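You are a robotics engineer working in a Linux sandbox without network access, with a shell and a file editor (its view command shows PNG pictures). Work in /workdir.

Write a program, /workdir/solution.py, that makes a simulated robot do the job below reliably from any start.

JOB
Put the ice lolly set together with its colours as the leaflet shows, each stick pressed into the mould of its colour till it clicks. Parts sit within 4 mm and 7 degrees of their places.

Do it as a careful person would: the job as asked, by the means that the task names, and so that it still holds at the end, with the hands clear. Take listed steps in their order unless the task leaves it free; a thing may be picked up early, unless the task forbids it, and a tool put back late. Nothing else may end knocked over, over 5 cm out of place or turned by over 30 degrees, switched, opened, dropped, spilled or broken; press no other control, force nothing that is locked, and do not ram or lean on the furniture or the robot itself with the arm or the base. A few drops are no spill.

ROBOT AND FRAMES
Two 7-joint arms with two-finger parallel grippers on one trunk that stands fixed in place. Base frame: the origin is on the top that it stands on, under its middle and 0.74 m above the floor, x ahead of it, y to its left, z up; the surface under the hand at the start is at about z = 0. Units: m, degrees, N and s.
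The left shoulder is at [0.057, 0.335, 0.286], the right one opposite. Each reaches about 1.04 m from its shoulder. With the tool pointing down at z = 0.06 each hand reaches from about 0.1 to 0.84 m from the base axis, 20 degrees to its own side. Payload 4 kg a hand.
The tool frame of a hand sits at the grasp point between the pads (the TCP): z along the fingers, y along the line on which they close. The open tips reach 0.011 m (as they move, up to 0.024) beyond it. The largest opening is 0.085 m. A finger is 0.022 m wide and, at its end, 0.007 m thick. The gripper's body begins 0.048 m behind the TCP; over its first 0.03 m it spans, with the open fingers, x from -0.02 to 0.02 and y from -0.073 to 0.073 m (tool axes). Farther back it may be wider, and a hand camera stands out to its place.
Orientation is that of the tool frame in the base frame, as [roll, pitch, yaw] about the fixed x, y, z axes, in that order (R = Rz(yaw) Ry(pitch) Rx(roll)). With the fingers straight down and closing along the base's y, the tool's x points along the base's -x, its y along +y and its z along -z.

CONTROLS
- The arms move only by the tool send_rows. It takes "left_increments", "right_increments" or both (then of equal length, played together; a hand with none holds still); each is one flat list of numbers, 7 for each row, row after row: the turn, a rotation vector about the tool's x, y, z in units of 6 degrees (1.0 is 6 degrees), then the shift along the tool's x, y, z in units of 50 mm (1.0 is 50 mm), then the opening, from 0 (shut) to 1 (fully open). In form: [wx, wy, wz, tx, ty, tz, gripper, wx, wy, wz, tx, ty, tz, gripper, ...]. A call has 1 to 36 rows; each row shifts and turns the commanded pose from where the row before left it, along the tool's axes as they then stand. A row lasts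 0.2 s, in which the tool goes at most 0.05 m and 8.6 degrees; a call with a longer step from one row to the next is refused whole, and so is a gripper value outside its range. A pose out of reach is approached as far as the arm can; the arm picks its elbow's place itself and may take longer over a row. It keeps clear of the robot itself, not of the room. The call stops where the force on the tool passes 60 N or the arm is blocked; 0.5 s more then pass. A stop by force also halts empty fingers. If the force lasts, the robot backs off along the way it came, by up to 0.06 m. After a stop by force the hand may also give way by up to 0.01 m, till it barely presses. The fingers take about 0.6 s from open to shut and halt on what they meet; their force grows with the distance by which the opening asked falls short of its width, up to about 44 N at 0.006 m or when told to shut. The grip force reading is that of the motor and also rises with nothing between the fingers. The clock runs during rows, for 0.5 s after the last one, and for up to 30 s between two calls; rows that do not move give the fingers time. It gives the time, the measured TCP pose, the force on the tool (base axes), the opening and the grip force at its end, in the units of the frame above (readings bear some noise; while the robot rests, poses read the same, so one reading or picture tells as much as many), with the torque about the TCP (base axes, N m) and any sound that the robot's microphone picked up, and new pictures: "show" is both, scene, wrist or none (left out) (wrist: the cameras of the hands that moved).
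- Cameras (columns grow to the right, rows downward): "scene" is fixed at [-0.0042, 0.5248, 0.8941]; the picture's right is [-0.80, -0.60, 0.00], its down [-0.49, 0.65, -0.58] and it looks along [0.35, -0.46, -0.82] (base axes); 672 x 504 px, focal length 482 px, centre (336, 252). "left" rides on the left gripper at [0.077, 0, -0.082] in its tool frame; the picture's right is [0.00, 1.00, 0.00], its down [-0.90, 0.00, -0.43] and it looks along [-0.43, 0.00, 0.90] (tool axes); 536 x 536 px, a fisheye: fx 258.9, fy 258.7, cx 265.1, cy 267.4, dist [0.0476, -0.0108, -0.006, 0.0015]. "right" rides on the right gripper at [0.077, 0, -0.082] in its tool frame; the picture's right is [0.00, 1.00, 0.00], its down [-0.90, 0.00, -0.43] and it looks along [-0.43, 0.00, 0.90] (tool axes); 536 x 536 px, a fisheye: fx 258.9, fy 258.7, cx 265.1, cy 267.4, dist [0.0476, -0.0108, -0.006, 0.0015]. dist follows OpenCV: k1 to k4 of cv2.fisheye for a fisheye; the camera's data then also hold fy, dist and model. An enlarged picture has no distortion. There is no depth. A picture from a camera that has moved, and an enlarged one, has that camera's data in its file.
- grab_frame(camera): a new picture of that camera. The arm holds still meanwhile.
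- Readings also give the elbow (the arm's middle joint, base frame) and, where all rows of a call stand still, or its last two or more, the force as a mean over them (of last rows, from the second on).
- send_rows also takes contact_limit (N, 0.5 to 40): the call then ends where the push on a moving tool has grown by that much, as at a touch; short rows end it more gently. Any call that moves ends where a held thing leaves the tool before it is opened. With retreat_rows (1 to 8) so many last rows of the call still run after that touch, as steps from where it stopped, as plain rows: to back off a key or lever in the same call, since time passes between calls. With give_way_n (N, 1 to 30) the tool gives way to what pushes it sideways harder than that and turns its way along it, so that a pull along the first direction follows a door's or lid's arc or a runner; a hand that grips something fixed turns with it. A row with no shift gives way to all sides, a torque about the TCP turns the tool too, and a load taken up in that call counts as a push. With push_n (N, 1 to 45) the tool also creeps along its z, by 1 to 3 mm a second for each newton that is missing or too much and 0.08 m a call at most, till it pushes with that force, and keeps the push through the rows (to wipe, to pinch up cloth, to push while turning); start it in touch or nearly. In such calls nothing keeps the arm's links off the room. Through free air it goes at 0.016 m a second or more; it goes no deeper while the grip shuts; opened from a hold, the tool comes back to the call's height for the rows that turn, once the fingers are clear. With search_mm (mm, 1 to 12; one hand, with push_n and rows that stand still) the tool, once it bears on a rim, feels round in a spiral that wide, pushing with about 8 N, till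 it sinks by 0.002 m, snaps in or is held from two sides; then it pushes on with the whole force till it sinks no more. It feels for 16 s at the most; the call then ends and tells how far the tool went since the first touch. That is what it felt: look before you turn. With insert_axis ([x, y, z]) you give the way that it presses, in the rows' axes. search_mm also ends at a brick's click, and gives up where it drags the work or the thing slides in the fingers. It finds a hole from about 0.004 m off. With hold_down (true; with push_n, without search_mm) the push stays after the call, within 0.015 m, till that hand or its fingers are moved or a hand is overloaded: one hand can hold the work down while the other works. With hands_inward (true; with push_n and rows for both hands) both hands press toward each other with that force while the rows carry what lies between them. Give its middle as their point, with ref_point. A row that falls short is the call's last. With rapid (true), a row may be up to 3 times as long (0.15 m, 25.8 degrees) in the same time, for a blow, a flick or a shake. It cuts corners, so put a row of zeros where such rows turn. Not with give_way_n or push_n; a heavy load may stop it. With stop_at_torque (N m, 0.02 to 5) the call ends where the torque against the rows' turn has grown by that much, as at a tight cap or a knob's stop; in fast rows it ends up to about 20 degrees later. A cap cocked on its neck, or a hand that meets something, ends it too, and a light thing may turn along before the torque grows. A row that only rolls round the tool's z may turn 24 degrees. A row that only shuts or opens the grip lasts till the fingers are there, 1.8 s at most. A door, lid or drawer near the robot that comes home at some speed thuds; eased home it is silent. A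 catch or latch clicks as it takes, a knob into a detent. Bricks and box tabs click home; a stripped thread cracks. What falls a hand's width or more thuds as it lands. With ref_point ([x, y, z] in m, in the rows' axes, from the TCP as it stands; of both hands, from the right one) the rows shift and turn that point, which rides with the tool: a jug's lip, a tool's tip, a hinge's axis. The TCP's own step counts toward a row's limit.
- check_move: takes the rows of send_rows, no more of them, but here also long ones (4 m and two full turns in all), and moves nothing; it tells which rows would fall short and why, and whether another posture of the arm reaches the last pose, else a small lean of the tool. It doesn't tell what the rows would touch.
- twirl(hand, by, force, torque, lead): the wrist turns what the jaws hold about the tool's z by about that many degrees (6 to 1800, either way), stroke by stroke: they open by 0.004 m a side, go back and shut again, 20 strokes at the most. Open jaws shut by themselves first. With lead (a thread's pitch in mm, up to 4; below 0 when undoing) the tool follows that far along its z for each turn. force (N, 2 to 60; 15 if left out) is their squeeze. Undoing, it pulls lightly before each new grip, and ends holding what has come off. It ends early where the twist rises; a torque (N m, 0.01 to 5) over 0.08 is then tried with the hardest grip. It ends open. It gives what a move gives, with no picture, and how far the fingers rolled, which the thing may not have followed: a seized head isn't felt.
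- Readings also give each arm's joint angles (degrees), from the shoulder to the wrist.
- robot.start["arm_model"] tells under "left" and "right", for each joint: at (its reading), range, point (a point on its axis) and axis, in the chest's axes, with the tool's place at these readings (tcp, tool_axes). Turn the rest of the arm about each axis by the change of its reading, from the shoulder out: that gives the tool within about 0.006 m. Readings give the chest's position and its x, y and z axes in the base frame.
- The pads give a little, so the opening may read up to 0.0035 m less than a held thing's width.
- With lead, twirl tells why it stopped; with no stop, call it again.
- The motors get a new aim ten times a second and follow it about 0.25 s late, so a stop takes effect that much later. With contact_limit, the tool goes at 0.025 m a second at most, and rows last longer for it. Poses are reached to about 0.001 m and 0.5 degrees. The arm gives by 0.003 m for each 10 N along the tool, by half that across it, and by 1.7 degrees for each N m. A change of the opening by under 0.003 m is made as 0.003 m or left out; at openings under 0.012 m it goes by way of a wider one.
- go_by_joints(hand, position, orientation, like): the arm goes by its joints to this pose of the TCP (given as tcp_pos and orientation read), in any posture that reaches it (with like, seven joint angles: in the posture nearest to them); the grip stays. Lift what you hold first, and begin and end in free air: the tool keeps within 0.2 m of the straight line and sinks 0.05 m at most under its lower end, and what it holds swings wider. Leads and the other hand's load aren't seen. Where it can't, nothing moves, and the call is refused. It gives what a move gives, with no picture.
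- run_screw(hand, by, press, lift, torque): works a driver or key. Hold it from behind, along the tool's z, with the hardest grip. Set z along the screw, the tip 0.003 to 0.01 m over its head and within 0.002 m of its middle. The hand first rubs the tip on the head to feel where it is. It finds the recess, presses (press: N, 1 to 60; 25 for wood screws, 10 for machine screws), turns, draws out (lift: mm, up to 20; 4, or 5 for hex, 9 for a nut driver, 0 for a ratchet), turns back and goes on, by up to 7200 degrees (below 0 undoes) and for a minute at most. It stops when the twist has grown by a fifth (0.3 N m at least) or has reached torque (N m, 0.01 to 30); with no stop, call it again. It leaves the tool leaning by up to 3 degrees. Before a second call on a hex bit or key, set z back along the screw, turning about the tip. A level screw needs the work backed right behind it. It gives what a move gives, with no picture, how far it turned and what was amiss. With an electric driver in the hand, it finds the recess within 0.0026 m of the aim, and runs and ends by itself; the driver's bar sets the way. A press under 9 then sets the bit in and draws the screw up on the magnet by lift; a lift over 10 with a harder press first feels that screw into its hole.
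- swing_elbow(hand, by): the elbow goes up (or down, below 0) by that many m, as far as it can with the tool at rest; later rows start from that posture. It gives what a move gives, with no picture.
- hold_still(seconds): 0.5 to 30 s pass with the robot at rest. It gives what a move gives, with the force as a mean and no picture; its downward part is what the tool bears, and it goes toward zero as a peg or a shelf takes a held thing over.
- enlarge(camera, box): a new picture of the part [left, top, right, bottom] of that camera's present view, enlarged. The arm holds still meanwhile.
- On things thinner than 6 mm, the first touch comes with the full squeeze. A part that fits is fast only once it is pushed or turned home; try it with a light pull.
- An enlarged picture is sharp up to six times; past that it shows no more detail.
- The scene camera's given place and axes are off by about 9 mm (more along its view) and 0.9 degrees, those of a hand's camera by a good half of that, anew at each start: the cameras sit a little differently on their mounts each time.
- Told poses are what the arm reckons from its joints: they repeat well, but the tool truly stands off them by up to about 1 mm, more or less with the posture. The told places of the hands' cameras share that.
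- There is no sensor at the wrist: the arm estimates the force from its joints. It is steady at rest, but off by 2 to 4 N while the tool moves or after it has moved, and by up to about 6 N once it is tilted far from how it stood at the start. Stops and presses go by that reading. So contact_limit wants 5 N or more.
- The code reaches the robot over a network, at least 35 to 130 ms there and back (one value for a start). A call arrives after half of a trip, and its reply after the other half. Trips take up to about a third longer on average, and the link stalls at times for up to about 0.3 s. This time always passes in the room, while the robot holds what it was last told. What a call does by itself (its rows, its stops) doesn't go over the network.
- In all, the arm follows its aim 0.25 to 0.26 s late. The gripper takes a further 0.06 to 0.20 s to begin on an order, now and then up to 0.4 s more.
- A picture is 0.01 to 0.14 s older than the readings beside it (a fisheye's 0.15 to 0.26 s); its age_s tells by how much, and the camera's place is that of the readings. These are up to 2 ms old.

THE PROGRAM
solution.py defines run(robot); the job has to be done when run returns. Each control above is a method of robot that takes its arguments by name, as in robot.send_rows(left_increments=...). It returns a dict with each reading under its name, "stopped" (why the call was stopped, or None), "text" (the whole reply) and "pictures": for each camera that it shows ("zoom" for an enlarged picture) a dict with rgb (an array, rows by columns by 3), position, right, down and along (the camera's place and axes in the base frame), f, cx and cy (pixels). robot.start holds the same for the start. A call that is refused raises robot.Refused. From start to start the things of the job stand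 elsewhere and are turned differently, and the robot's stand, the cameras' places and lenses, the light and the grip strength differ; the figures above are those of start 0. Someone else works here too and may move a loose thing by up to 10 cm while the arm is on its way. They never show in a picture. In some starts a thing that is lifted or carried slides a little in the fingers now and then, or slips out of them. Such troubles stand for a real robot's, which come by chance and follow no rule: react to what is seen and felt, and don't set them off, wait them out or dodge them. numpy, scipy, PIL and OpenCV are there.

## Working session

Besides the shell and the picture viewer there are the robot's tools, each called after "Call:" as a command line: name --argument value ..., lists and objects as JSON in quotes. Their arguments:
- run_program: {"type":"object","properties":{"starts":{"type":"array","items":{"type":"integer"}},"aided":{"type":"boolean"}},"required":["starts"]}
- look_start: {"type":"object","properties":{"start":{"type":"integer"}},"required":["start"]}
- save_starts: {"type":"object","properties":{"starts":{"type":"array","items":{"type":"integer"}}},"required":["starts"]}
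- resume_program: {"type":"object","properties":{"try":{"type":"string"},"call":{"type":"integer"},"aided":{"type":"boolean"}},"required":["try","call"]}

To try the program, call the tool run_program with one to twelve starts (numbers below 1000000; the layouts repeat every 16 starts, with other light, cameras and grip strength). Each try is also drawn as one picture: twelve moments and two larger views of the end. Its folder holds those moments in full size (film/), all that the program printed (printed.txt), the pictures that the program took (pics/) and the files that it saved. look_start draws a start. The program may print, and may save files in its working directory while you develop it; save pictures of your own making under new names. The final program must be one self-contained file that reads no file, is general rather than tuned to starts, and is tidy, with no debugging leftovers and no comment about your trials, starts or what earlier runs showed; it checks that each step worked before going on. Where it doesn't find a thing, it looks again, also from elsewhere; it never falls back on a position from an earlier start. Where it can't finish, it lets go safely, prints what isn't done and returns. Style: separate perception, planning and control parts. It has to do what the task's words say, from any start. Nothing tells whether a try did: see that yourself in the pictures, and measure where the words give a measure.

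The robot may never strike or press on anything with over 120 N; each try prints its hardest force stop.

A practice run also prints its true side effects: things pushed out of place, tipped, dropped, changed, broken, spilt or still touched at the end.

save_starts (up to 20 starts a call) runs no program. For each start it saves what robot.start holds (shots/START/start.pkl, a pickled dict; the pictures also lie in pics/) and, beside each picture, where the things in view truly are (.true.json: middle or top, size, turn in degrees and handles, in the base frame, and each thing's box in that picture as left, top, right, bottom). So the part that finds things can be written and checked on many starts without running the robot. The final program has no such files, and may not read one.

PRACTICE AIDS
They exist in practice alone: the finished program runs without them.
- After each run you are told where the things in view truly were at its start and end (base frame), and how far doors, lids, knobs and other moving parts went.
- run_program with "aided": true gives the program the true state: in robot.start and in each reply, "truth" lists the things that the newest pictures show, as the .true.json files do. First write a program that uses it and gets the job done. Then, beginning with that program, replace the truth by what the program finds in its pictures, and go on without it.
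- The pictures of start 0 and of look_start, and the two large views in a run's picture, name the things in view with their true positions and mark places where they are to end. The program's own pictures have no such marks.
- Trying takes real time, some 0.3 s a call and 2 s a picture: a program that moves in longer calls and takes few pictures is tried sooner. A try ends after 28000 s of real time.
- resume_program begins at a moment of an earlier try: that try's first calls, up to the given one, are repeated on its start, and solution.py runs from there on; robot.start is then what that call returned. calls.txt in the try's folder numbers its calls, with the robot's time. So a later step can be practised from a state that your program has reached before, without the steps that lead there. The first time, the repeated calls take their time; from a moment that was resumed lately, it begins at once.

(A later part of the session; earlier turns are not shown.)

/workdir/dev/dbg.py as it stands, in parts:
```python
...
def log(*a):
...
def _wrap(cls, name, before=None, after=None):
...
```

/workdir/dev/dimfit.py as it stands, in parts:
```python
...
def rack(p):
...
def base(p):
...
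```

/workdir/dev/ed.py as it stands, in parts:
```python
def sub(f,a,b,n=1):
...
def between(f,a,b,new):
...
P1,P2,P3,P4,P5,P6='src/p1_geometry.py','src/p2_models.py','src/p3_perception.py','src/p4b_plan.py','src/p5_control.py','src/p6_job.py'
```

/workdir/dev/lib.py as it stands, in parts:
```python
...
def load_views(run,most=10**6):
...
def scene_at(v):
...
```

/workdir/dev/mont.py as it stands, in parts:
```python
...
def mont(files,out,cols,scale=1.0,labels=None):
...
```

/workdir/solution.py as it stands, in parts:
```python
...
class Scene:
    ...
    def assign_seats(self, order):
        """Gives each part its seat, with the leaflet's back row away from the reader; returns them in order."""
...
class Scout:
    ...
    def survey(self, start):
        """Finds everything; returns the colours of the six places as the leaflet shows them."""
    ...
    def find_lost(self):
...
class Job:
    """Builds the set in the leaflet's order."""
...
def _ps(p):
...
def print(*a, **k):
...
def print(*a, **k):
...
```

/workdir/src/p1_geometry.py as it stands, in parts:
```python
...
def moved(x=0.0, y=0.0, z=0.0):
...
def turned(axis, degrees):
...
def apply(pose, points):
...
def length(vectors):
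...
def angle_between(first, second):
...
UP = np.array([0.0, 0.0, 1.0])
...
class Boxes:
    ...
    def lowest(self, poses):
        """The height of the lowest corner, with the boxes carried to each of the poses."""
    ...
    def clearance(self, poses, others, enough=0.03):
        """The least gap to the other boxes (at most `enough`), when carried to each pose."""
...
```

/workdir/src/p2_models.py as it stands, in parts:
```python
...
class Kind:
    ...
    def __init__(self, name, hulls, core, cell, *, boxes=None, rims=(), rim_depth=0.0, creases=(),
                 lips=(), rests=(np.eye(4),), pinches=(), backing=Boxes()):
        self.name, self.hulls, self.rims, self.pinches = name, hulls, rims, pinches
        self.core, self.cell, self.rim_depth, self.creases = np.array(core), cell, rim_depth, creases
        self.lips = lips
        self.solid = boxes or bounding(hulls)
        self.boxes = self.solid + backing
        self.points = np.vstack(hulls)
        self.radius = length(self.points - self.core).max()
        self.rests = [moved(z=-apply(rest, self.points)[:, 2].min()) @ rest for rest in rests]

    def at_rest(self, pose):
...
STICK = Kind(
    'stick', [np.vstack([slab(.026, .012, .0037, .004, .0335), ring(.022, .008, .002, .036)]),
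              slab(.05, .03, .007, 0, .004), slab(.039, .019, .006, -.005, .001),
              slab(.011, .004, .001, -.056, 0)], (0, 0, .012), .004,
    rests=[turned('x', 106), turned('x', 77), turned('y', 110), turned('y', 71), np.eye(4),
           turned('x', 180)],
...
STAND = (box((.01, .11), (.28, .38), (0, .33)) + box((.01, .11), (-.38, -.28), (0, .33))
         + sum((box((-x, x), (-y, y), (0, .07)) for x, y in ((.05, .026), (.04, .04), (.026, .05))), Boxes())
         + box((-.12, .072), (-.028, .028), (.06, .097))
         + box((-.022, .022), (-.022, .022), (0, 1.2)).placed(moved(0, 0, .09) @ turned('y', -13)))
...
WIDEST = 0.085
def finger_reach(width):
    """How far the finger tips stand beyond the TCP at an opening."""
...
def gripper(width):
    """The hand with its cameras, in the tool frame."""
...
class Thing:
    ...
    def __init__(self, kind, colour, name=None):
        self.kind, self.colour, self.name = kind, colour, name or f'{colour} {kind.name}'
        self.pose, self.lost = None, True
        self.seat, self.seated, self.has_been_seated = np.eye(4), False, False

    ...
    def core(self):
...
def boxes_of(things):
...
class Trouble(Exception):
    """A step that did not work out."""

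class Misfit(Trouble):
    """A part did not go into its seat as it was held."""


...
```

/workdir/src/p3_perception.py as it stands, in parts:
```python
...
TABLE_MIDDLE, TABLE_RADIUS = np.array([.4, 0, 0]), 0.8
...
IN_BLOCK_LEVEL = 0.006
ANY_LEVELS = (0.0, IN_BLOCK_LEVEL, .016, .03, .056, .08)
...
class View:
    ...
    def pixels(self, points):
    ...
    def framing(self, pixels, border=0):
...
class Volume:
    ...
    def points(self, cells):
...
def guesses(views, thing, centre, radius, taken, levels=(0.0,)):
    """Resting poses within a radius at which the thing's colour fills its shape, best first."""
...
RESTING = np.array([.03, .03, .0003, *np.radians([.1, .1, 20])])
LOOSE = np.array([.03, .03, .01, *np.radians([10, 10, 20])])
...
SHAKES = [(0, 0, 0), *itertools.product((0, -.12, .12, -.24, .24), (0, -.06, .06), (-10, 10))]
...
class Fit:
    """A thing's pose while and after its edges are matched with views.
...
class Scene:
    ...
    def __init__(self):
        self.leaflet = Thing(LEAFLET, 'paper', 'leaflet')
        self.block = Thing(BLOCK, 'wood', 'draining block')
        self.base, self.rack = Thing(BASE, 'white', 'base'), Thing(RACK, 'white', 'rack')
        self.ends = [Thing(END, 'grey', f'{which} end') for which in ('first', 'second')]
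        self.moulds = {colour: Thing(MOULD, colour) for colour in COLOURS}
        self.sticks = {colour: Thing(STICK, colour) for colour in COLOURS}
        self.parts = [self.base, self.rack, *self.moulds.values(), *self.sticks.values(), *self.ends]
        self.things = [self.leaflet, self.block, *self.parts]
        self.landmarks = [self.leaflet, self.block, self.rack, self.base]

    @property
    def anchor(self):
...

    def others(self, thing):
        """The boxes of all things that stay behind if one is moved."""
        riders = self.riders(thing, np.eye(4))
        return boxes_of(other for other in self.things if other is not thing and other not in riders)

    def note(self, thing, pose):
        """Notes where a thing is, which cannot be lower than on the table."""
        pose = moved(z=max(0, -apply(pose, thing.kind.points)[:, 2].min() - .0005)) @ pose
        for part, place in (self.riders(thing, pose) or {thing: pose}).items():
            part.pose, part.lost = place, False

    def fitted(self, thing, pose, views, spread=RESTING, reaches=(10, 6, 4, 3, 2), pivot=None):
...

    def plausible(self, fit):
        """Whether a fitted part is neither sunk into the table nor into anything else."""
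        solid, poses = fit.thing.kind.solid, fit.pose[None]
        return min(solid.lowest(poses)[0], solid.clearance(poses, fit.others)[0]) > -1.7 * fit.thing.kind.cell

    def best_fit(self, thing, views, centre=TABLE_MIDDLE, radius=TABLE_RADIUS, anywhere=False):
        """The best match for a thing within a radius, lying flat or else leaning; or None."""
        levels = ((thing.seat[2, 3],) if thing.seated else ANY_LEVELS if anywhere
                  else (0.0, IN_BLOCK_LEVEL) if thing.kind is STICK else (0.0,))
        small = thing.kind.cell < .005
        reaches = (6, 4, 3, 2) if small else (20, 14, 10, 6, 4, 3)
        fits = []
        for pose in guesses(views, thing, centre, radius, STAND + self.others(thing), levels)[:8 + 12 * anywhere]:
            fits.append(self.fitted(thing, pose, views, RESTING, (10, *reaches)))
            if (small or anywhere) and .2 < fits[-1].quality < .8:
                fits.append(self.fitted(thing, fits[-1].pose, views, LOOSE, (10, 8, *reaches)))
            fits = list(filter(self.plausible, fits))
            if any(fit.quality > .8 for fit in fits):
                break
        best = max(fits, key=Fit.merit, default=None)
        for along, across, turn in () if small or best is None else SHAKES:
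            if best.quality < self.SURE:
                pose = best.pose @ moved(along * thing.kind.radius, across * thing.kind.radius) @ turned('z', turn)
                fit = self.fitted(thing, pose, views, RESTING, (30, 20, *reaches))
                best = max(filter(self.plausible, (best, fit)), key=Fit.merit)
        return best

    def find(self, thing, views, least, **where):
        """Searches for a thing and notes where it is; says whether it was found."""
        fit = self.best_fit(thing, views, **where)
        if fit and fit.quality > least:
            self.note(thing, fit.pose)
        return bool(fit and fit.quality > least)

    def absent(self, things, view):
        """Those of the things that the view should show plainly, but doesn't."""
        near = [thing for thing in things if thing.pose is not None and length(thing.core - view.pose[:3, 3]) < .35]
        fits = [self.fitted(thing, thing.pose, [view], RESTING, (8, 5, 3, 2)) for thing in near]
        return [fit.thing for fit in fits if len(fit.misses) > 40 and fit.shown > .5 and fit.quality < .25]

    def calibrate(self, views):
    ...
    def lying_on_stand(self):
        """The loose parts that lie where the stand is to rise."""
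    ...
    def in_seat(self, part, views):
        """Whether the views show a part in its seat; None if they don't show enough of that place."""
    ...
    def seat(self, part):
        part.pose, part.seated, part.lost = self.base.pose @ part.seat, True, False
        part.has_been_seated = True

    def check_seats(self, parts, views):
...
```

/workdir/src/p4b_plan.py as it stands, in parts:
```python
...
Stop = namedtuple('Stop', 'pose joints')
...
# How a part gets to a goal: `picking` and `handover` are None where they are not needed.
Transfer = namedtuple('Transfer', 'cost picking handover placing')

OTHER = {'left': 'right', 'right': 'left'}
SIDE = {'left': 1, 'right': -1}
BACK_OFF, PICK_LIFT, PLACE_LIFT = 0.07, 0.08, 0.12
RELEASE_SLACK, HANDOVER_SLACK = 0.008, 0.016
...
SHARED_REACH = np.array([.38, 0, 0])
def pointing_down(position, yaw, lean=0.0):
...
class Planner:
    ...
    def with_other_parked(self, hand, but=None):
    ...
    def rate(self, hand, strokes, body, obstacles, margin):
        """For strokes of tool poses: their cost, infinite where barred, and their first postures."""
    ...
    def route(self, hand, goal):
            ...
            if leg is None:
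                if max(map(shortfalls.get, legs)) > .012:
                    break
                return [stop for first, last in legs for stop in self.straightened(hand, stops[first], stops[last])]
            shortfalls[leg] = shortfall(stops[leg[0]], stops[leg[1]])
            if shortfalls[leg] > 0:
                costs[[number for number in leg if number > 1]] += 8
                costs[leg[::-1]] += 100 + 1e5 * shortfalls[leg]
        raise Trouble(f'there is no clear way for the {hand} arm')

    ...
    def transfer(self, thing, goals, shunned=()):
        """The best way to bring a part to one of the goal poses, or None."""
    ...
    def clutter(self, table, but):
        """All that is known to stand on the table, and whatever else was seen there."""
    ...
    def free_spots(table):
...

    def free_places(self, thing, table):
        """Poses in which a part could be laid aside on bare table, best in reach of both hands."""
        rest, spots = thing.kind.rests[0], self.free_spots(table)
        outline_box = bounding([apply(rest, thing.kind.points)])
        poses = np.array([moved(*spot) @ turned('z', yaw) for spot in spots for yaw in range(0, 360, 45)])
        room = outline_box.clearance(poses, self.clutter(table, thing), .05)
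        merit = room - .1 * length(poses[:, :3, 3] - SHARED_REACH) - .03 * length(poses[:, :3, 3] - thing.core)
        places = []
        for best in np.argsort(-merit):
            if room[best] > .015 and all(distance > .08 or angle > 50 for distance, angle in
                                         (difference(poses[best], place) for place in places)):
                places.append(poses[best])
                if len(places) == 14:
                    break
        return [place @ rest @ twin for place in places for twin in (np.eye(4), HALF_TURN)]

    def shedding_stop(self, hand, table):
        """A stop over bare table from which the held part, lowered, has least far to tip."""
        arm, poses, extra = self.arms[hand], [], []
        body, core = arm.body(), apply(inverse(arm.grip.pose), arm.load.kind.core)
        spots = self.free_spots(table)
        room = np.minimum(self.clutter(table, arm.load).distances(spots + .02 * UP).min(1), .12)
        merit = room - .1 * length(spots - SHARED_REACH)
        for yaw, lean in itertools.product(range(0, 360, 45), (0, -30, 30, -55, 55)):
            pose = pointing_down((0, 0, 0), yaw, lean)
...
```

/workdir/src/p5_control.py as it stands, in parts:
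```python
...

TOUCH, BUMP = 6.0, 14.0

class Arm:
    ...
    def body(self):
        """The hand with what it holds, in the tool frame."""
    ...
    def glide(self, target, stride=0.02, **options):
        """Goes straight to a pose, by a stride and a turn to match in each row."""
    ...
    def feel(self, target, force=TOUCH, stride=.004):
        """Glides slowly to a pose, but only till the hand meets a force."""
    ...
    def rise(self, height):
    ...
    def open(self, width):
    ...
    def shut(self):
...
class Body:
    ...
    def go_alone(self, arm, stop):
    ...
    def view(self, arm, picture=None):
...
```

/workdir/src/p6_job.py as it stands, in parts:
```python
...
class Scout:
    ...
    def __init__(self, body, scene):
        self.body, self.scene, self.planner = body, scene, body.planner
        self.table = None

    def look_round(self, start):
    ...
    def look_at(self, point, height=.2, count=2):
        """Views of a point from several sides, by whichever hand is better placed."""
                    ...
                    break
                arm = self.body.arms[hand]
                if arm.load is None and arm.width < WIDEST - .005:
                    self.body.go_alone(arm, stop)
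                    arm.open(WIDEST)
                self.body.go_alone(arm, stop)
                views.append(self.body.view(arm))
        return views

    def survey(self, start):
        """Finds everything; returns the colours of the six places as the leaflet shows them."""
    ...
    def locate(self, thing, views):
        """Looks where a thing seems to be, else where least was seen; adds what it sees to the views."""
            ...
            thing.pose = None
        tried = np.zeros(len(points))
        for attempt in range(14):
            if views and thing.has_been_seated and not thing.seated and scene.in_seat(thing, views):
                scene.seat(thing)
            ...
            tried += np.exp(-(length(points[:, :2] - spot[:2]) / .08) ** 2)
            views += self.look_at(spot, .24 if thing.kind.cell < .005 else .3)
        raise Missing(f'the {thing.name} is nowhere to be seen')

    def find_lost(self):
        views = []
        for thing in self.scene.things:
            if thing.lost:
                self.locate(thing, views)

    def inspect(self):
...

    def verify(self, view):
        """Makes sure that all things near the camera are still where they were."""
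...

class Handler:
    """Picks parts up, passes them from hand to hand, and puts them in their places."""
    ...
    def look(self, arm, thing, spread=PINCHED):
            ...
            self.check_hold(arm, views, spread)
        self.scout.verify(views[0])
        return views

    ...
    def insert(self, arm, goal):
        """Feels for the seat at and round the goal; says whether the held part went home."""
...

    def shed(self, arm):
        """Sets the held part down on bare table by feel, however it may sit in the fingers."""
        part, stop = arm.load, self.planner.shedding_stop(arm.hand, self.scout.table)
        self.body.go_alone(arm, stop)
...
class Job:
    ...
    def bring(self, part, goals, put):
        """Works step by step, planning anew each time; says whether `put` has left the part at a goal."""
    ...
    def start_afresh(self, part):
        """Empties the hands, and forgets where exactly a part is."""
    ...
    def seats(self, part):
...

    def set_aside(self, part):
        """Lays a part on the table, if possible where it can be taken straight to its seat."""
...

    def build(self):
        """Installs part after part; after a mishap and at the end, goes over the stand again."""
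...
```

View /tmp/m.png

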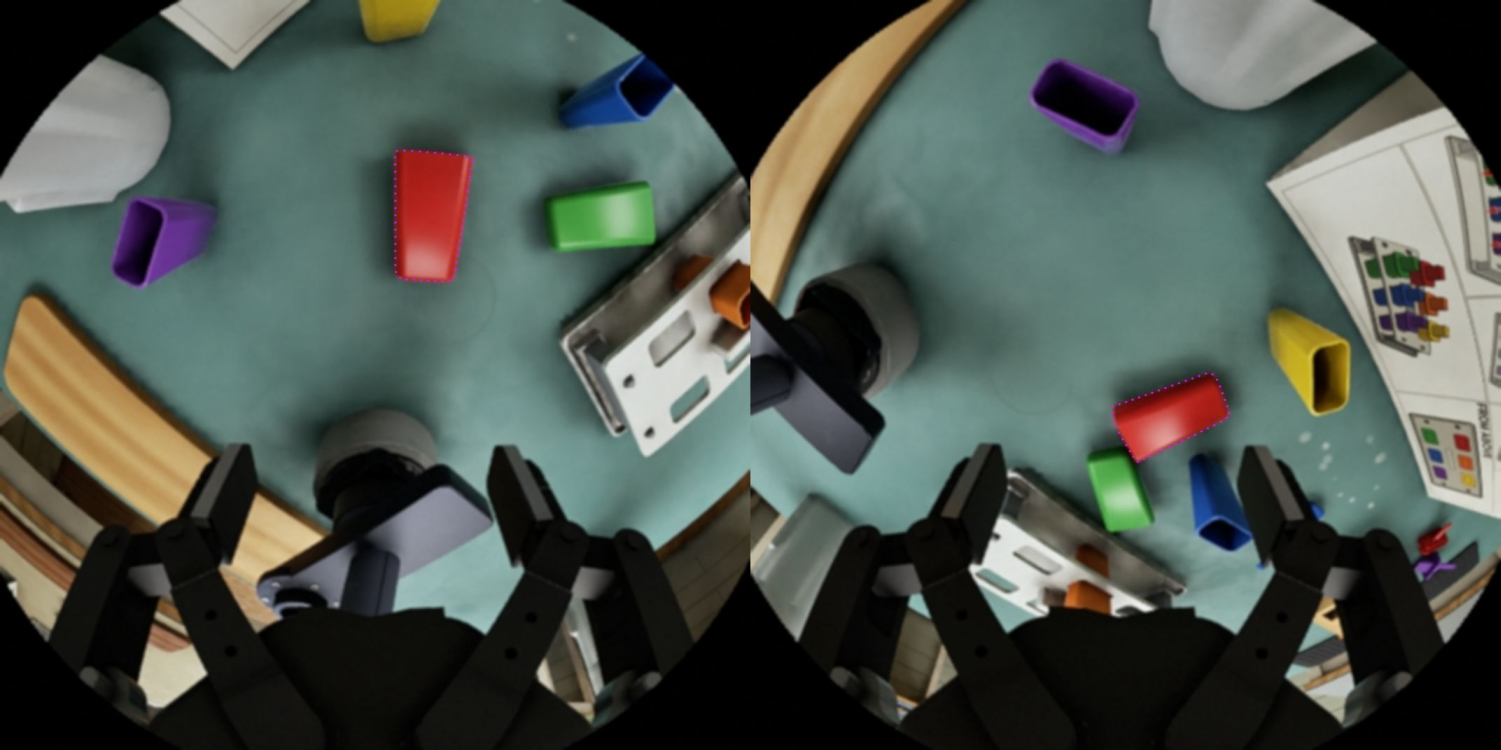

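```bash
cd /workdir; rm -rf bak/ctx8_start; cp -r src bak/ctx8_start; cat > /tmp/e1.py <<'E'
exec(open('/workdir/dev/ed.py').read())
# models
sub(P2,"""        self.lips = lips
""","""        self.lips, self.small = lips, cell < .005
""")
sub(P2,"""        self.radius = length(self.points - self.core).max()
""","""        self.radius = length(self.points - self.core).max()
        self.flip = moved(z=self.points[:, 2].min() + self.points[:, 2].max()) @ turned('x', 180)
""")
sub(P2,"self.seat, self.seated, self.has_been_seated = np.eye(4), False, False","self.seat, self.seated, self.needs_click = np.eye(4), False, kind is STICK")
sub(P2,'''class Misfit(Trouble):''','''class Barred(Trouble):
    """An arm has no clear way to a stop."""


class Misfit(Trouble):''')
# perception
sub(P3,"""        self.landmarks = [self.leaflet, self.block, self.rack, self.base]
""","""        self.landmarks = [self.leaflet, self.block, self.rack, self.base]
        self.table = None
""")
between(P3,"    def others(self, thing):","    def note(self",'''    def others(self, thing, small_too=True):
        """The boxes of all things that stay behind if one is moved."""
        riders = self.riders(thing, np.eye(4))
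        return boxes_of(other for other in self.things if other is not thing and other not in riders
                        and not other.lost and (small_too or not other.kind.small))

''')
between(P3,"    def plausible(self, fit):","    def find(self",'''    def plausible(self, fit):
        """Whether a fitted thing is over the table, and sunk neither into it nor into anything as large."""
        kind, poses = fit.thing.kind, fit.pose[None]
        if self.table and length((self.table.points - apply(fit.pose, kind.core))[:, :2]).min() > .1:
            return False
        gap = kind.solid.clearance(poses, self.others(fit.thing, kind.small))[0]
        return min(kind.solid.lowest(poses)[0], gap) > -1.7 * kind.cell

    def empty_seats(self, kind):
        """The poses in which a part of a kind could have fallen into the rack or its moulds."""
        return [self.base.pose @ part.seat for part in self.parts
                if part.kind is kind and self.rack.seated and not part.seated]

    def best_fit(self, thing, views, centre=TABLE_MIDDLE, radius=TABLE_RADIUS, anywhere=False):
        """The best match for a thing within a radius, lying flat or else leaning; or None."""
        kind = thing.kind
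        fallen = anywhere and kind.pinches
        levels = ((thing.seat[2, 3],) if thing.seated else ANY_LEVELS if fallen
                  else (0.0, IN_BLOCK_LEVEL) if kind is STICK else (0.0,))
        reaches = (6, 4, 3, 2) if kind.small else (20, 14, 10, 6, 4, 3)
        poses = guesses(views, thing, centre, radius, STAND + self.others(thing, kind.small), levels)
        fits = []
        for pose in poses[:8 + 12 * anywhere] + self.empty_seats(kind):
            fits.append(self.fitted(thing, pose, views, RESTING, (10, *reaches)))
            if (kind.small or fallen) and .2 < fits[-1].quality < .8:
                fits.append(self.fitted(thing, fits[-1].pose, views, LOOSE, (10, 8, *reaches)))
            fits = list(filter(self.plausible, fits))
            if any(fit.quality > .8 for fit in fits):
                break
        best = max(fits, key=Fit.merit, default=None)
        if best and kind.small and best.quality < self.SURE:
            fit = self.fitted(thing, best.pose @ kind.flip, views, LOOSE, (10, 8, *reaches))
            best = max(filter(self.plausible, (best, fit)), key=Fit.merit)
        for along, across, turn in SHAKES if best and not kind.small else ():
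            if best.quality < self.SURE:
                pose = best.pose @ moved(along * kind.radius, across * kind.radius) @ turned('z', turn)
                fit = self.fitted(thing, pose, views, RESTING, (30, 20, *reaches))
                best = max(filter(self.plausible, (best, fit)), key=Fit.merit)
        return best

''')
sub(P3,"""        part.has_been_seated = True
""","""        part.needs_click = False
""")
# planning
sub(P4,"raise Trouble(f'there is no clear way for the {hand} arm')","raise Barred(f'there is no clear way for the {hand} arm')")
sub(P4,"""Transfer = namedtuple('Transfer', 'cost picking handover placing')
""","""Transfer = namedtuple('Transfer', 'cost picking handover placing')
# How shut fingers draw a part along: from a stop down to the tool pose that touches it, then by a way.
Drag = namedtuple('Drag', 'cost hand stop touch way')
""")
sub(P4,"BACK_OFF, PICK_LIFT, PLACE_LIFT = 0.07, 0.08, 0.12","BACK_OFF, PICK_LIFT, PLACE_LIFT, DRAG_LENGTH = 0.07, 0.08, 0.12, 0.06")
sub(P4,'''    def free_places(self, thing, table):
        """Poses in which a part could be laid aside on bare table, best in reach of both hands."""
        rest, spots = thing.kind.rests[0], self.free_spots(table)
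''','''    def free_places(self, thing, rest, table):
        """Poses in which a part could be laid aside on bare table, best in reach of both hands."""
        spots = self.free_spots(table)
''')
sub(P4,'''    def shedding_stop(self, hand, table):''','''    def drag(self, thing, table):
        """The best way to draw a hemmed-in part into the open, or None."""
        ways = np.array([DRAG_LENGTH * turned('z', yaw)[:3, 0] for yaw in range(0, 360, 20)])
        room = sum(thing.kind.solid.clearance(np.array([moved(*share * way) for way in ways]) @ thing.pose,
                                              self.clutter(table, thing), .04) for share in (.3, .6, 1))
        merit = room - .2 * length(thing.core + ways - SHARED_REACH)
        top = (*thing.core[:2], apply(thing.pose, thing.kind.points)[:, 2].max())
        touches = np.array([pointing_down(top, yaw, lean) @ moved(z=-finger_reach(0))
                            for yaw in range(0, 360, 30) for lean in (0, -20, 20)])
        drags = []
        for hand, best in itertools.product(self.arms, np.argsort(-merit)[:5]):
            path = [moved(z=PICK_LIFT), moved(z=PICK_LIFT / 3), *(moved(*share * ways[best]) for share in (0, .5, 1))]
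            strokes = np.array(path) @ touches[:, None]
            costs, joints = self.rate(hand, strokes, gripper(0), self.with_other_parked(hand, but=thing), .003)
            costs += angle_between(touches[:, :3, 2], -UP) / 20 - 100 * merit[best]
            drags += [Drag(costs[n], hand, Stop(strokes[n, 0], joints[n]), touches[n], ways[best])
                      for n in np.flatnonzero(np.isfinite(costs))]
        return min(drags, key=lambda drag: drag.cost, default=None)

    def shedding_stop(self, hand, table):''')
# job
s=open(P6).read().replace("        self.table = None\n","").replace('self.scout.table','self.scene.table').replace('self.table','scene.table');open(P6,'w').write(s)
sub(P6,"""                arm = self.body.arms[hand]
                if arm.load is None and arm.width < WIDEST - .005:
                    self.body.go_alone(arm, stop)
                    arm.open(WIDEST)
                self.body.go_alone(arm, stop)
                views.append(self.body.view(arm))
""","""                arm = self.body.arms[hand]
                try:
                    self.body.go_alone(arm, stop)
                except Barred:
                    break
                if arm.load is None and arm.width < WIDEST - .005:
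                    arm.open(WIDEST)
                views.append(self.body.view(arm))
""")
sub(P6,"        scene, points = self.scene, scene.table.points\n","        scene, points = self.scene, self.scene.table.points\n")
sub(P6,"            if views and thing.has_been_seated and not thing.seated and scene.in_seat(thing, views):",
"            if views and may_be_home and scene.in_seat(thing, views):")
sub(P6,"""        tried = np.zeros(len(points))
""","""        may_be_home = scene.base.seated and thing in scene.parts and not (thing.seated or thing.needs_click)
        tried = np.zeros(len(points))
""")
sub(P6,"""            views += self.look_at(spot, .24 if thing.kind.cell < .005 else .3)
""","""            for view in self.look_at(spot, .24 if thing.kind.small else .3):
                views.append(view)
                self.notice_absent(view)
""")
sub(P6,"""        for thing in self.scene.things:
            if thing.lost:
                self.locate(thing, views)
""","""        for thing in self.scene.things * 2:
            if thing.lost:
                self.locate(thing, views)
""")
between(P6,"    def verify(self, view):","class Handler",'''    def notice_absent(self, view):
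        """Counts the things near the camera as lost that are no longer where they were; returns them."""
        scene, loads = self.scene, [arm.load for arm in self.body.arms.values()]
        absent = scene.absent([thing for thing in scene.things
                               if thing not in loads and (thing is scene.anchor or not thing.seated)], view)
        for thing in absent:
            thing.lost = True
        return absent


''')
sub(P6,"""        self.scout.verify(views[0])
""","""        for absent in self.scout.notice_absent(views[0]):
            raise Trouble(f'the {absent.name} is not where it was')
""")
sub(P6,'''    def shed(self, arm):''','''    def draw_out(self, drag):
        """Bears lightly on a part with shut fingers and draws it along."""
        arm = self.body.arms[drag.hand]
        arm.shut()
        self.body.go_alone(arm, drag.stop)
        if arm.feel(moved(z=-.02) @ drag.touch, stride=.002)['stopped']:
            arm.glide(moved(*drag.way) @ arm.pose, .004, push_n=LIGHT_PUSH)
        arm.rise(PICK_LIFT)

    def shed(self, arm):''')
sub(P5,"TOUCH, BUMP = 6.0, 14.0","LIGHT_PUSH, TOUCH, BUMP = 5.0, 6.0, 14.0")
between(P6,"    def set_aside(self, part):","    def build(self)",'''    def places_aside(self, part, rest):
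        """Where a part could rest on the table, if possible so that it can be taken straight to its seat."""
        def leads_on(place):
            laid = copy.copy(part)
            laid.pose = place
            return self.planner.transfer(laid, self.seats(part))

        free = self.planner.free_places(part, rest, self.scene.table)
        return list(filter(leads_on, free)) or free

    def set_aside(self, part):
        """Gets a part to lie elsewhere: lays it there, or else sets it down anyhow or draws it along."""
        for rest in part.kind.rests[:3]:
            if self.bring(part, functools.partial(self.places_aside, part, rest), self.handler.lay_down):
                return
        if not any(arm.load for arm in self.body.arms.values()):
            drag = self.planner.drag(part, self.scene.table)
            if drag:
                self.handler.draw_out(drag)
        self.start_afresh(part)

    def install(self, part):
        for _ in range(4):
            for loose in self.scene.lying_on_stand():
                if loose is not part:
                    self.set_aside(loose)
            if self.bring(part, lambda: self.seats(part), self.handler.fit_in):
                return
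            self.set_aside(part)
        raise Trouble(f'there is no way to bring the {part.name} to its place')

''')
E
python /tmp/e1.py; grep -n "has_been_seated\|\.verify\|scout.table\|cell < .005" src/*.py dev/*.py; sed -n 80,200p dev/dbg.py; cat dev/ed.py; grep -n "def clearance" -A22 src/p1_geometry.py
```

```text
src/p2_models.py:56:        self.lips, self.small = lips, cell < .005
_wrap(Scout, 'look_at', before=lambda s, p, *a, **k: log(' look_at', p * 1e3))
_wrap(Scout, 'locate', before=lambda s, t, *a, **k: log('LOCATE', t.name))
_wrap(Handler, 'insert', before=lambda s, arm, goal: log('  insert', _ps(arm.load.pose), 'goal', _ps(goal)), after=lambda s, r, dt, arm, goal: log('  inserted', r, (arm.load.pose[:3, 3] - goal[:3, 3]) * 1e3))
_wrap(Scene, 'calibrate', after=lambda s, r, dt, views: log('  calibrated', [m.shift * [1e3, 1e3, 1e3, 57.3, 57.3, 57.3] for m in {v.mount for v in views}]))
_print = print
def print(*a, **k):
    if not k: log('PRINT', *a)
    _print(*a, **k)
_run = run
_wrap(Scene, '__init__', after=lambda s, *a: _STATE.update(scene=s))
def run(robot):
    try:
        _run(_Robot(robot))
    except Exception:
        log(traceback.format_exc()); _print(traceback.format_exc()[-600:])
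    for v in _STATE['views']: _flush(v)
    log('END real %.0f cpu %.0f' % (time.time() - _T0, time.process_time()))
def sub(f,a,b,n=1):
    f='/workdir/'+f if not f.startswith('/') else f
    s=open(f).read(); assert s.count(a)>=1,(f,a); assert n!=1 or s.count(a)==1,(f,a,s.count(a)); open(f,'w').write(s.replace(a,b))
def between(f,a,b,new):
    f='/workdir/'+f
    s=open(f).read(); assert s.count(a)==1,(f,a,s.count(a)); i=s.index(a); j=s.index(b,i+1) if b else len(s); open(f,'w').write(s[:i]+new+s[j:])
P1,P2,P3,P4,P5,P6='src/p1_geometry.py','src/p2_models.py','src/p3_perception.py','src/p4b_plan.py','src/p5_control.py','src/p6_job.py'
144:    def clearance(self, poses, others, enough=0.03):
145-        """The least gap to the other boxes (at most `enough`), when carried to each pose."""
146-        gaps = np.full(len(poses), enough)
147-        if not len(others.poses):
148-            return gaps
149-        carried = poses[:, None] @ self.poses
150-        rough = others.distances(carried[..., :3, 3]) - length(self.halves)[:, None]
151-        at, mine, theirs = np.nonzero(rough < enough)
152-        np.minimum.at(gaps, at, separation(carried[at, mine], self.halves[mine],
153-                                           others.poses[theirs], others.halves[theirs]))
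154-        return gaps
155-
156-
157-def box(xs, ys, zs):
158-    """One box between the given bounds."""
159-    bounds = np.array([xs, ys, zs], float)
160-    return Boxes(moved(*bounds.mean(1)), np.abs(bounds[:, 1] - bounds[:, 0]) / 2)
161-
162-
163-def separation(poses_a, a, poses_b, b):
164-    """The gaps between pairs of boxes along their best separating axis; negative in overlap."""
165-    rot = np.einsum('pji,pjk->pik', poses_a[:, :3, :3], poses_b[:, :3, :3])
166-    way = np.einsum('pji,pj->pi', poses_a[:, :3, :3], poses_b[:, :3, 3] - poses_a[:, :3, 3])
```

```bash
cd /workdir; cat dev/build.py; python - <<'E'
exec(open('/workdir/dev/ed.py').read())
sub(P6,"""        for absent in self.scout.notice_absent(views[0]):
            raise Trouble(f'the {absent.name} is not where it was')
""","""        absent = self.scout.notice_absent(views[0])
        if absent:
            raise Trouble(f'the {absent[0].name} is not where it was')
""")
E
cat > dev/xdrag.py <<'E'
def _build(self):
    self.scene.assign_seats(self.scout.survey(self.robot.start))
    done=Counter()
    for part in self.scene.parts[2:]:
        if part.core[2] < .035 and done[part.kind] < 2:
            done[part.kind]+=1
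            d=self.planner.drag(part,self.scene.table)
            before=part.pose
            if not d: print('no drag',part.name); continue
            self.handler.draw_out(d); self.start_afresh(part); self.scout.find_lost()
            print(part.name,d.hand,'way',d.way*1e3,'lean %.0f'%angle_between(d.touch[:3,2],-UP),_ps(before),_ps(part.pose))
Job.build=_build
E
python dev/build.py dbg xdrag; python -c "import solution"; tail -n 3 solution.py
```

```text
import glob,sys
s=''.join(open(f).read() for f in sorted(glob.glob('/workdir/src/p*.py')))
for extra in sys.argv[1:]: s+='\n\n'+open(f'/workdir/dev/{extra}.py').read()
open('/workdir/solution.py','w').write(s)
compile(s,'solution.py','exec');print(len(s.splitlines()),'lines')
2188 lines
            self.handler.draw_out(d); self.start_afresh(part); self.scout.find_lost()
            print(part.name,d.hand,'way',d.way*1e3,'lean %.0f'%angle_between(d.touch[:3,2],-UP),_ps(before),_ps(part.pose))
Job.build=_build
```

Call:
run_program --starts '[36]' --aided true

```text
start 36: the program ran to its end; ended at 227 s after 69 calls; force stops 0; side effects: none; picture: runs/021_start36/film.png
truly, at the start (base frame, m): lolly stand base middle [0.303, -0.083, 0.008], turned 177.0 degrees; stand end middle [0.494, 0.221, 0.028], turned -85.0 degrees; stand end middle [0.35, 0.191, 0.028], turned -37.0 degrees; mould rack middle [0.674, -0.126, 0.014], turned -115.0 degrees; red lolly mould middle [0.11, 0.056, 0.04], turned 169.0 degrees; orange lolly mould middle [0.086, 0.141, 0.04], turned 128.0 degrees; yellow lolly mould middle [0.235, 0.224, 0.04], turned 151.0 degrees; green lolly mould middle [0.193, 0.045, 0.04], turned -37.0 degrees; blue lolly mould middle [0.295, 0.106, 0.04], turned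 -175.0 degrees; purple lolly mould middle [0.047, 0.223, 0.04], turned -164.0 degrees; red lolly stick middle [0.664, 0.259, 0.018], turned 63.0 degrees; orange lolly stick middle [0.803, 0.083, 0.018], turned 170.0 degrees; yellow lolly stick middle [0.817, 0.146, 0.018], turned -135.0 degrees; green lolly stick middle [0.583, 0.149, 0.052], turned 0.0 degrees; blue lolly stick middle [0.431, 0.113, 0.018], turned -176.0 degrees; purple lolly stick middle [0.772, 0.244, 0.018], turned -49.0 degrees
truly, at the end (base frame, m): lolly stand base middle [0.303, -0.083, 0.008], turned 177.0 degrees; stand end middle [0.549, 0.223, 0.028], turned -85.0 degrees; stand end middle [0.29, 0.192, 0.028], turned -37.0 degrees; mould rack middle [0.674, -0.126, 0.014], turned -115.0 degrees; red lolly mould middle [0.11, 0.056, 0.04], turned 169.0 degrees; orange lolly mould middle [0.086, 0.141, 0.04], turned 128.0 degrees; yellow lolly mould middle [0.235, 0.224, 0.04], turned 151.0 degrees; green lolly mould middle [0.193, 0.045, 0.04], turned -37.0 degrees; blue lolly mould middle [0.295, 0.106, 0.04], turned -175.0 degrees; purple lolly mould middle [0.047, 0.223, 0.04], turned -164.0 degrees; red lolly stick middle [0.667, 0.253, 0.018], turned 72.0 degrees; orange lolly stick middle [0.803, 0.077, 0.018], turned 170.0 degrees; yellow lolly stick middle [0.817, 0.146, 0.018], turned -135.0 degrees; green lolly stick middle [0.583, 0.149, 0.052], turned 0.0 degrees; blue lolly stick middle [0.431, 0.113, 0.018], turned -176.0 degrees; purple lolly stick middle [0.772, 0.244, 0.018], turned -49.0 degrees
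red stick left way [10.4 59.1  0. ] lean 0 (672.7 254.5 15.4|106.0 0.0 63.2) (677.2 248.5 15.7|106.0 -2.1 71.1)
orange stick left way [-10.4 -59.1   0. ] lean 20 (805.0 93.1 15.5|106.0 -0.0 169.1) (805.6 84.0 15.1|106.0 -0.0 169.9)
first end left way [-60.   0.   0.] lean 0 (351.4 191.1 -0.2|0.0 -0.0 142.4) (290.6 191.0 -0.2|0.0 -0.0 142.6)
second end left way [60.  0.  0.] lean 0 (494.7 221.7 -0.4|-0.0 -0.0 95.5) (548.3 221.1 -0.5|0.0 0.0 95.1)
Not done: rack, red mould, orange mould, yellow mould, green mould, blue mould, purple mould, red stick, orange stick, yellow stick, green stick, blue stick, purple stick, first end, second end.
```

```bash
cd /workdir; grep -n "send" runs/021_start36/log.txt | cut -c1-150; grep -n "green mould\|STRESS" runs/020_start36/log.txt | cut -c1-150 | head; python - <<'E'
import sys;sys.path.insert(0,'/workdir/dev')
from lib import *
V=load_views('020_start36',80)
ims=[];L=[]
for v in V[40:]:
    p=v.pixels(np.array([[.22,.045,.03]]))[0]
    if v.grain<1.2 and v.framing(p,60) and length(v.pose[:3,3]-[.22,.045,0])<.45:
        x,y=p.astype(int);ims.append(cv2.resize(np.clip(v.image[y-60:y+60,x-60:x+60],0,255).astype(np.uint8),None,fx=1.5,fy=1.5));L.append(str(v.no))
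mont(ims,'/tmp/m.png',7,1,L)
E
```

```text
27:  123    #31 send l {'contact_limit': 6.0} [683.4 248.9  53.1] F [ 0.5 -0.7  1.8] w0.0 row 33 : 
28:  127    #32 send l {'push_n': 5.0} [693.4 308.1  46.6] F [-1.4 -0.8 -0.4] w0.0 
33:  150    #41 send l {'contact_limit': 6.0} [797.3 104.3  54.9] F [-0.1 -0.5  2.4] w0.0 row 32 : 
34:  154    #42 send l {'push_n': 5.0} [792.9  46.7  39.2] F [ 1.1 -0.5  1.2] w0.0 
39:  180    #51 send l {'contact_limit': 6.0} [351.6 190.7  69.5] F [ 0.1 -1.2  1.4] w0.0 row 34 : 
40:  184    #52 send l {'push_n': 5.0} [292.  191.3  69.8] F [ 1.  -0.7  3.4] w0.0 
47:  210    #61 send l {'contact_limit': 6.0} [494.7 222.   69.5] F [-0.5 -0.4  0.9] w0.0 row 35 : 
48:  214    #62 send l {'push_n': 5.0} [554.9 222.6  69.5] F [-2.3 -0.1  6.2] w0.0 
12:   64    best green mould v12 q0.73 f0.77 n485 (193.6 45.8 -5.4|-0.3 -0.3 145.7) shift [-1.3  0.9 -4.8  0.4  0.   2.1 -0.1] 3.2s
49:  177 STRESS drop second end (493.4 218.9 141.0|0.6 -0.2 95.3)
322:  838 PRINT Not done: red mould, yellow mould, green mould, blue mould, purple mould, red stick, orange stick, yellow stick, green stick, blue sti
```

View /tmp/m.png

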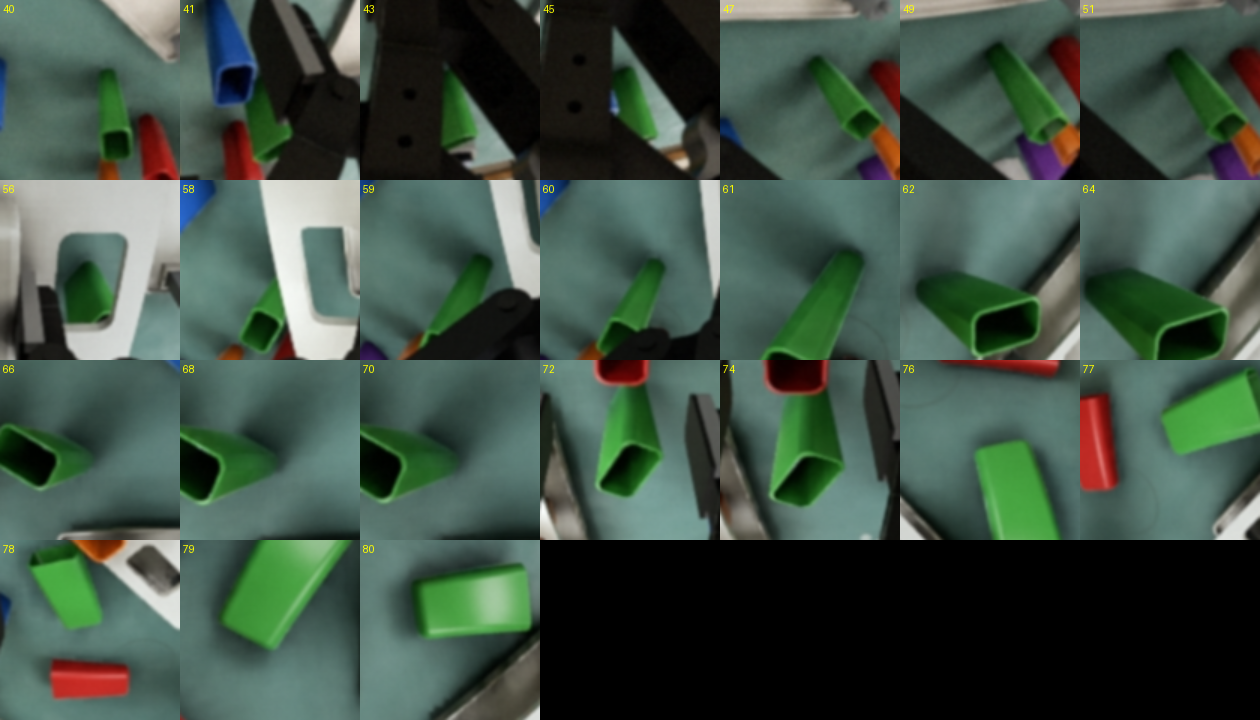

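```bash
cd /workdir; python - <<'E'
exec(open('/workdir/dev/ed.py').read())
sub(P4,"""        top = (*thing.core[:2], apply(thing.pose, thing.kind.points)[:, 2].max())
        touches = np.array([pointing_down(top, yaw, lean) @ moved(z=-finger_reach(0))
""","""        point = apply(thing.pose, np.array(thing.kind.pinches[0].point))
        touches = np.array([pointing_down(point, yaw, lean) @ moved(z=-finger_reach(0))
""")
sub(P6,"""        if arm.feel(moved(z=-.02) @ drag.touch, stride=.002)['stopped']:
""","""        if arm.feel(moved(z=-.012) @ drag.touch, stride=.002)['stopped']:
            arm.rise(-.002)
""")
E
python dev/build.py dbg xdrag; python - <<'E'
import sys;sys.path.insert(0,'/workdir/dev')
from lib import *
V=load_views('020_start36',92)
for v in V[76:92]:
    sc=scene_at(v);t=sc.named['green mould']
    f=sc.fitted(t,t.pose,[v],RESTING,(8,5,3,2));print(v.no,'d%.2f'%length(t.core-v.pose[:3,3]),len(f.misses),'shown %.2f q%.2f'%(f.shown,f.quality),[a.name for a in sc.absent([x for x in sc.things if not x.seated and x.pose is not None],v)] if v.grain<1.2 else '')
E
```

```text
2189 lines
76 d0.24 101 shown 1.00 q0.00 ['green mould']
77 d0.29 89 shown 1.00 q0.00 ['green mould']
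78 d0.34 76 shown 1.00 q0.00 ['green mould']
79 d0.18 132 shown 1.00 q0.00 ['green mould']
80 d0.21 118 shown 0.93 q0.01 ['green mould']
81 d0.19 33 shown 0.12 q0.00 []
82 d0.19 0 shown 0.00 q0.00 
83 d0.17 14 shown 0.06 q0.00 []
84 d0.17 0 shown 0.00 q0.00 
85 d0.29 88 shown 1.00 q0.00 ['green mould']
86 d0.34 74 shown 1.00 q0.00 ['green mould']
87 d0.24 101 shown 1.00 q0.00 ['green mould']
88 d0.19 125 shown 0.96 q0.02 ['green mould']
89 d0.26 99 shown 0.81 q0.00 ['green mould']
90 d0.19 128 shown 0.96 q0.00 ['green mould']
91 d0.24 69 shown 0.73 q0.00 ['green mould']
```

Call:
run_program --starts '[36]' --aided true

```text
start 36: the program ran to its end; ended at 225 s after 74 calls; force stops 0; side effects: none; picture: runs/022_start36/film.png
truly, at the start (base frame, m): lolly stand base middle [0.303, -0.083, 0.008], turned 177.0 degrees; stand end middle [0.494, 0.221, 0.028], turned -85.0 degrees; stand end middle [0.35, 0.191, 0.028], turned -37.0 degrees; mould rack middle [0.674, -0.126, 0.014], turned -115.0 degrees; red lolly mould middle [0.11, 0.056, 0.04], turned 169.0 degrees; orange lolly mould middle [0.086, 0.141, 0.04], turned 128.0 degrees; yellow lolly mould middle [0.235, 0.224, 0.04], turned 151.0 degrees; green lolly mould middle [0.193, 0.045, 0.04], turned -37.0 degrees; blue lolly mould middle [0.295, 0.106, 0.04], turned -175.0 degrees; purple lolly mould middle [0.047, 0.223, 0.04], turned -164.0 degrees; red lolly stick middle [0.664, 0.259, 0.018], turned 63.0 degrees; orange lolly stick middle [0.803, 0.083, 0.018], turned 170.0 degrees; yellow lolly stick middle [0.817, 0.146, 0.018], turned -135.0 degrees; green lolly stick middle [0.583, 0.149, 0.052], turned 0.0 degrees; blue lolly stick middle [0.431, 0.113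, 0.018], turned -176.0 degrees; purple lolly stick middle [0.772, 0.244, 0.018], turned -49.0 degrees
truly, at the end (base frame, m): lolly stand base middle [0.303, -0.083, 0.008], turned 177.0 degrees; stand end middle [0.549, 0.221, 0.028], turned -85.0 degrees; stand end middle [0.291, 0.193, 0.028], turned -37.0 degrees; mould rack middle [0.674, -0.126, 0.014], turned -115.0 degrees; red lolly mould middle [0.11, 0.056, 0.04], turned 169.0 degrees; orange lolly mould middle [0.086, 0.141, 0.04], turned 128.0 degrees; yellow lolly mould middle [0.235, 0.224, 0.04], turned 151.0 degrees; green lolly mould middle [0.193, 0.045, 0.04], turned -37.0 degrees; blue lolly mould middle [0.295, 0.106, 0.04], turned -175.0 degrees; purple lolly mould middle [0.047, 0.223, 0.04], turned -164.0 degrees; red lolly stick middle [0.649, 0.28, 0.018], turned 61.0 degrees; orange lolly stick middle [0.815, 0.047, 0.018], turned -176.0 degrees; yellow lolly stick middle [0.817, 0.146, 0.018], turned -135.0 degrees; green lolly stick middle [0.583, 0.149, 0.052], turned 0.0 degrees; blue lolly stick middle [0.431, 0.113, 0.018], turned -176.0 degrees; purple lolly stick middle [0.772, 0.244, 0.018], turned -49.0 degrees
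red stick left way [10.4 59.1  0. ] lean 0 (672.5 254.4 15.4|106.0 0.0 63.2) (658.0 273.2 15.3|106.1 0.9 60.7)
orange stick left way [ 10.4 -59.1   0. ] lean 20 (804.4 93.1 15.5|106.0 -0.0 169.3) (814.9 53.6 16.0|105.0 3.2 -174.8)
first end left way [-60.   0.   0.] lean 0 (351.3 191.0 -0.1|-0.0 -0.0 142.7) (291.3 191.7 -0.3|0.0 -0.0 142.7)
second end left way [60.  0.  0.] lean 0 (494.6 221.7 -0.4|-0.0 -0.0 95.6) (547.9 220.5 -0.4|-0.0 -0.7 95.3)
Not done: rack, red mould, orange mould, yellow mould, green mould, blue mould, purple mould, red stick, orange stick, yellow stick, green stick, blue stick, purple stick, first end, second end.
```

```bash
cd /workdir; python - <<'E'
exec(open('/workdir/dev/ed.py').read())
sub(P6,"""            for view in self.look_at(spot, .24 if thing.kind.small else .3):
                views.append(view)
                self.notice_absent(view)
""","""            views += self.look_at(spot, .24 if thing.kind.small else .3)
""")
sub(P6,"""                    arm.open(WIDEST)
                views.append(self.body.view(arm))
""","""                    arm.open(WIDEST)
                views.append(self.body.view(arm))
                self.notice_absent(views[-1])
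""")
s=open('/workdir/dev/dbg.py').read()
s=s.replace("_print = print\n","_wrap(Planner, 'drag', after=lambda s, d, dt, th, *a: log('DRAG', th.name, d and (d.hand, d.way * 1e3)))\n_wrap(Scout, 'notice_absent', after=lambda s, r, dt, v: r and log('  ABSENT v%d' % v.no, [t.name for t in r]))\n_print = print\n")
open('/workdir/dev/dbg.py','w').write(s)
E
python dev/build.py dbg; grep -n "scout\.\|has_been" dev/fake.py | head; (OMP_NUM_THREADS=1 timeout 560 python dev/fake.py 4 drop=3,5,12 move=7 > /tmp/f4.txt 2>&1 &) ; OMP_NUM_THREADS=1 timeout 560 python dev/fake.py 9 drop=1,6,14 > /tmp/f9.txt 2>&1; sleep 5; tail -n 8 /tmp/f4.txt /tmp/f9.txt | cut -c1-200
```

```text
2176 lines
==> /tmp/f4.txt <==

==> /tmp/f9.txt <==
DROP orange mould (451.5 98.6 9.0|87.0 0.0 -87.2)
Looking everything over: the orange mould slipped out of the right hand.
Trying again: the green mould is not where it was.
Trying again: the green mould is not where it was.
Trying again: the green mould is not where it was.
Trying again: the green mould is not where it was.
The set is put together.
lay 9 sim 940 real 238 off: ['first end']
```

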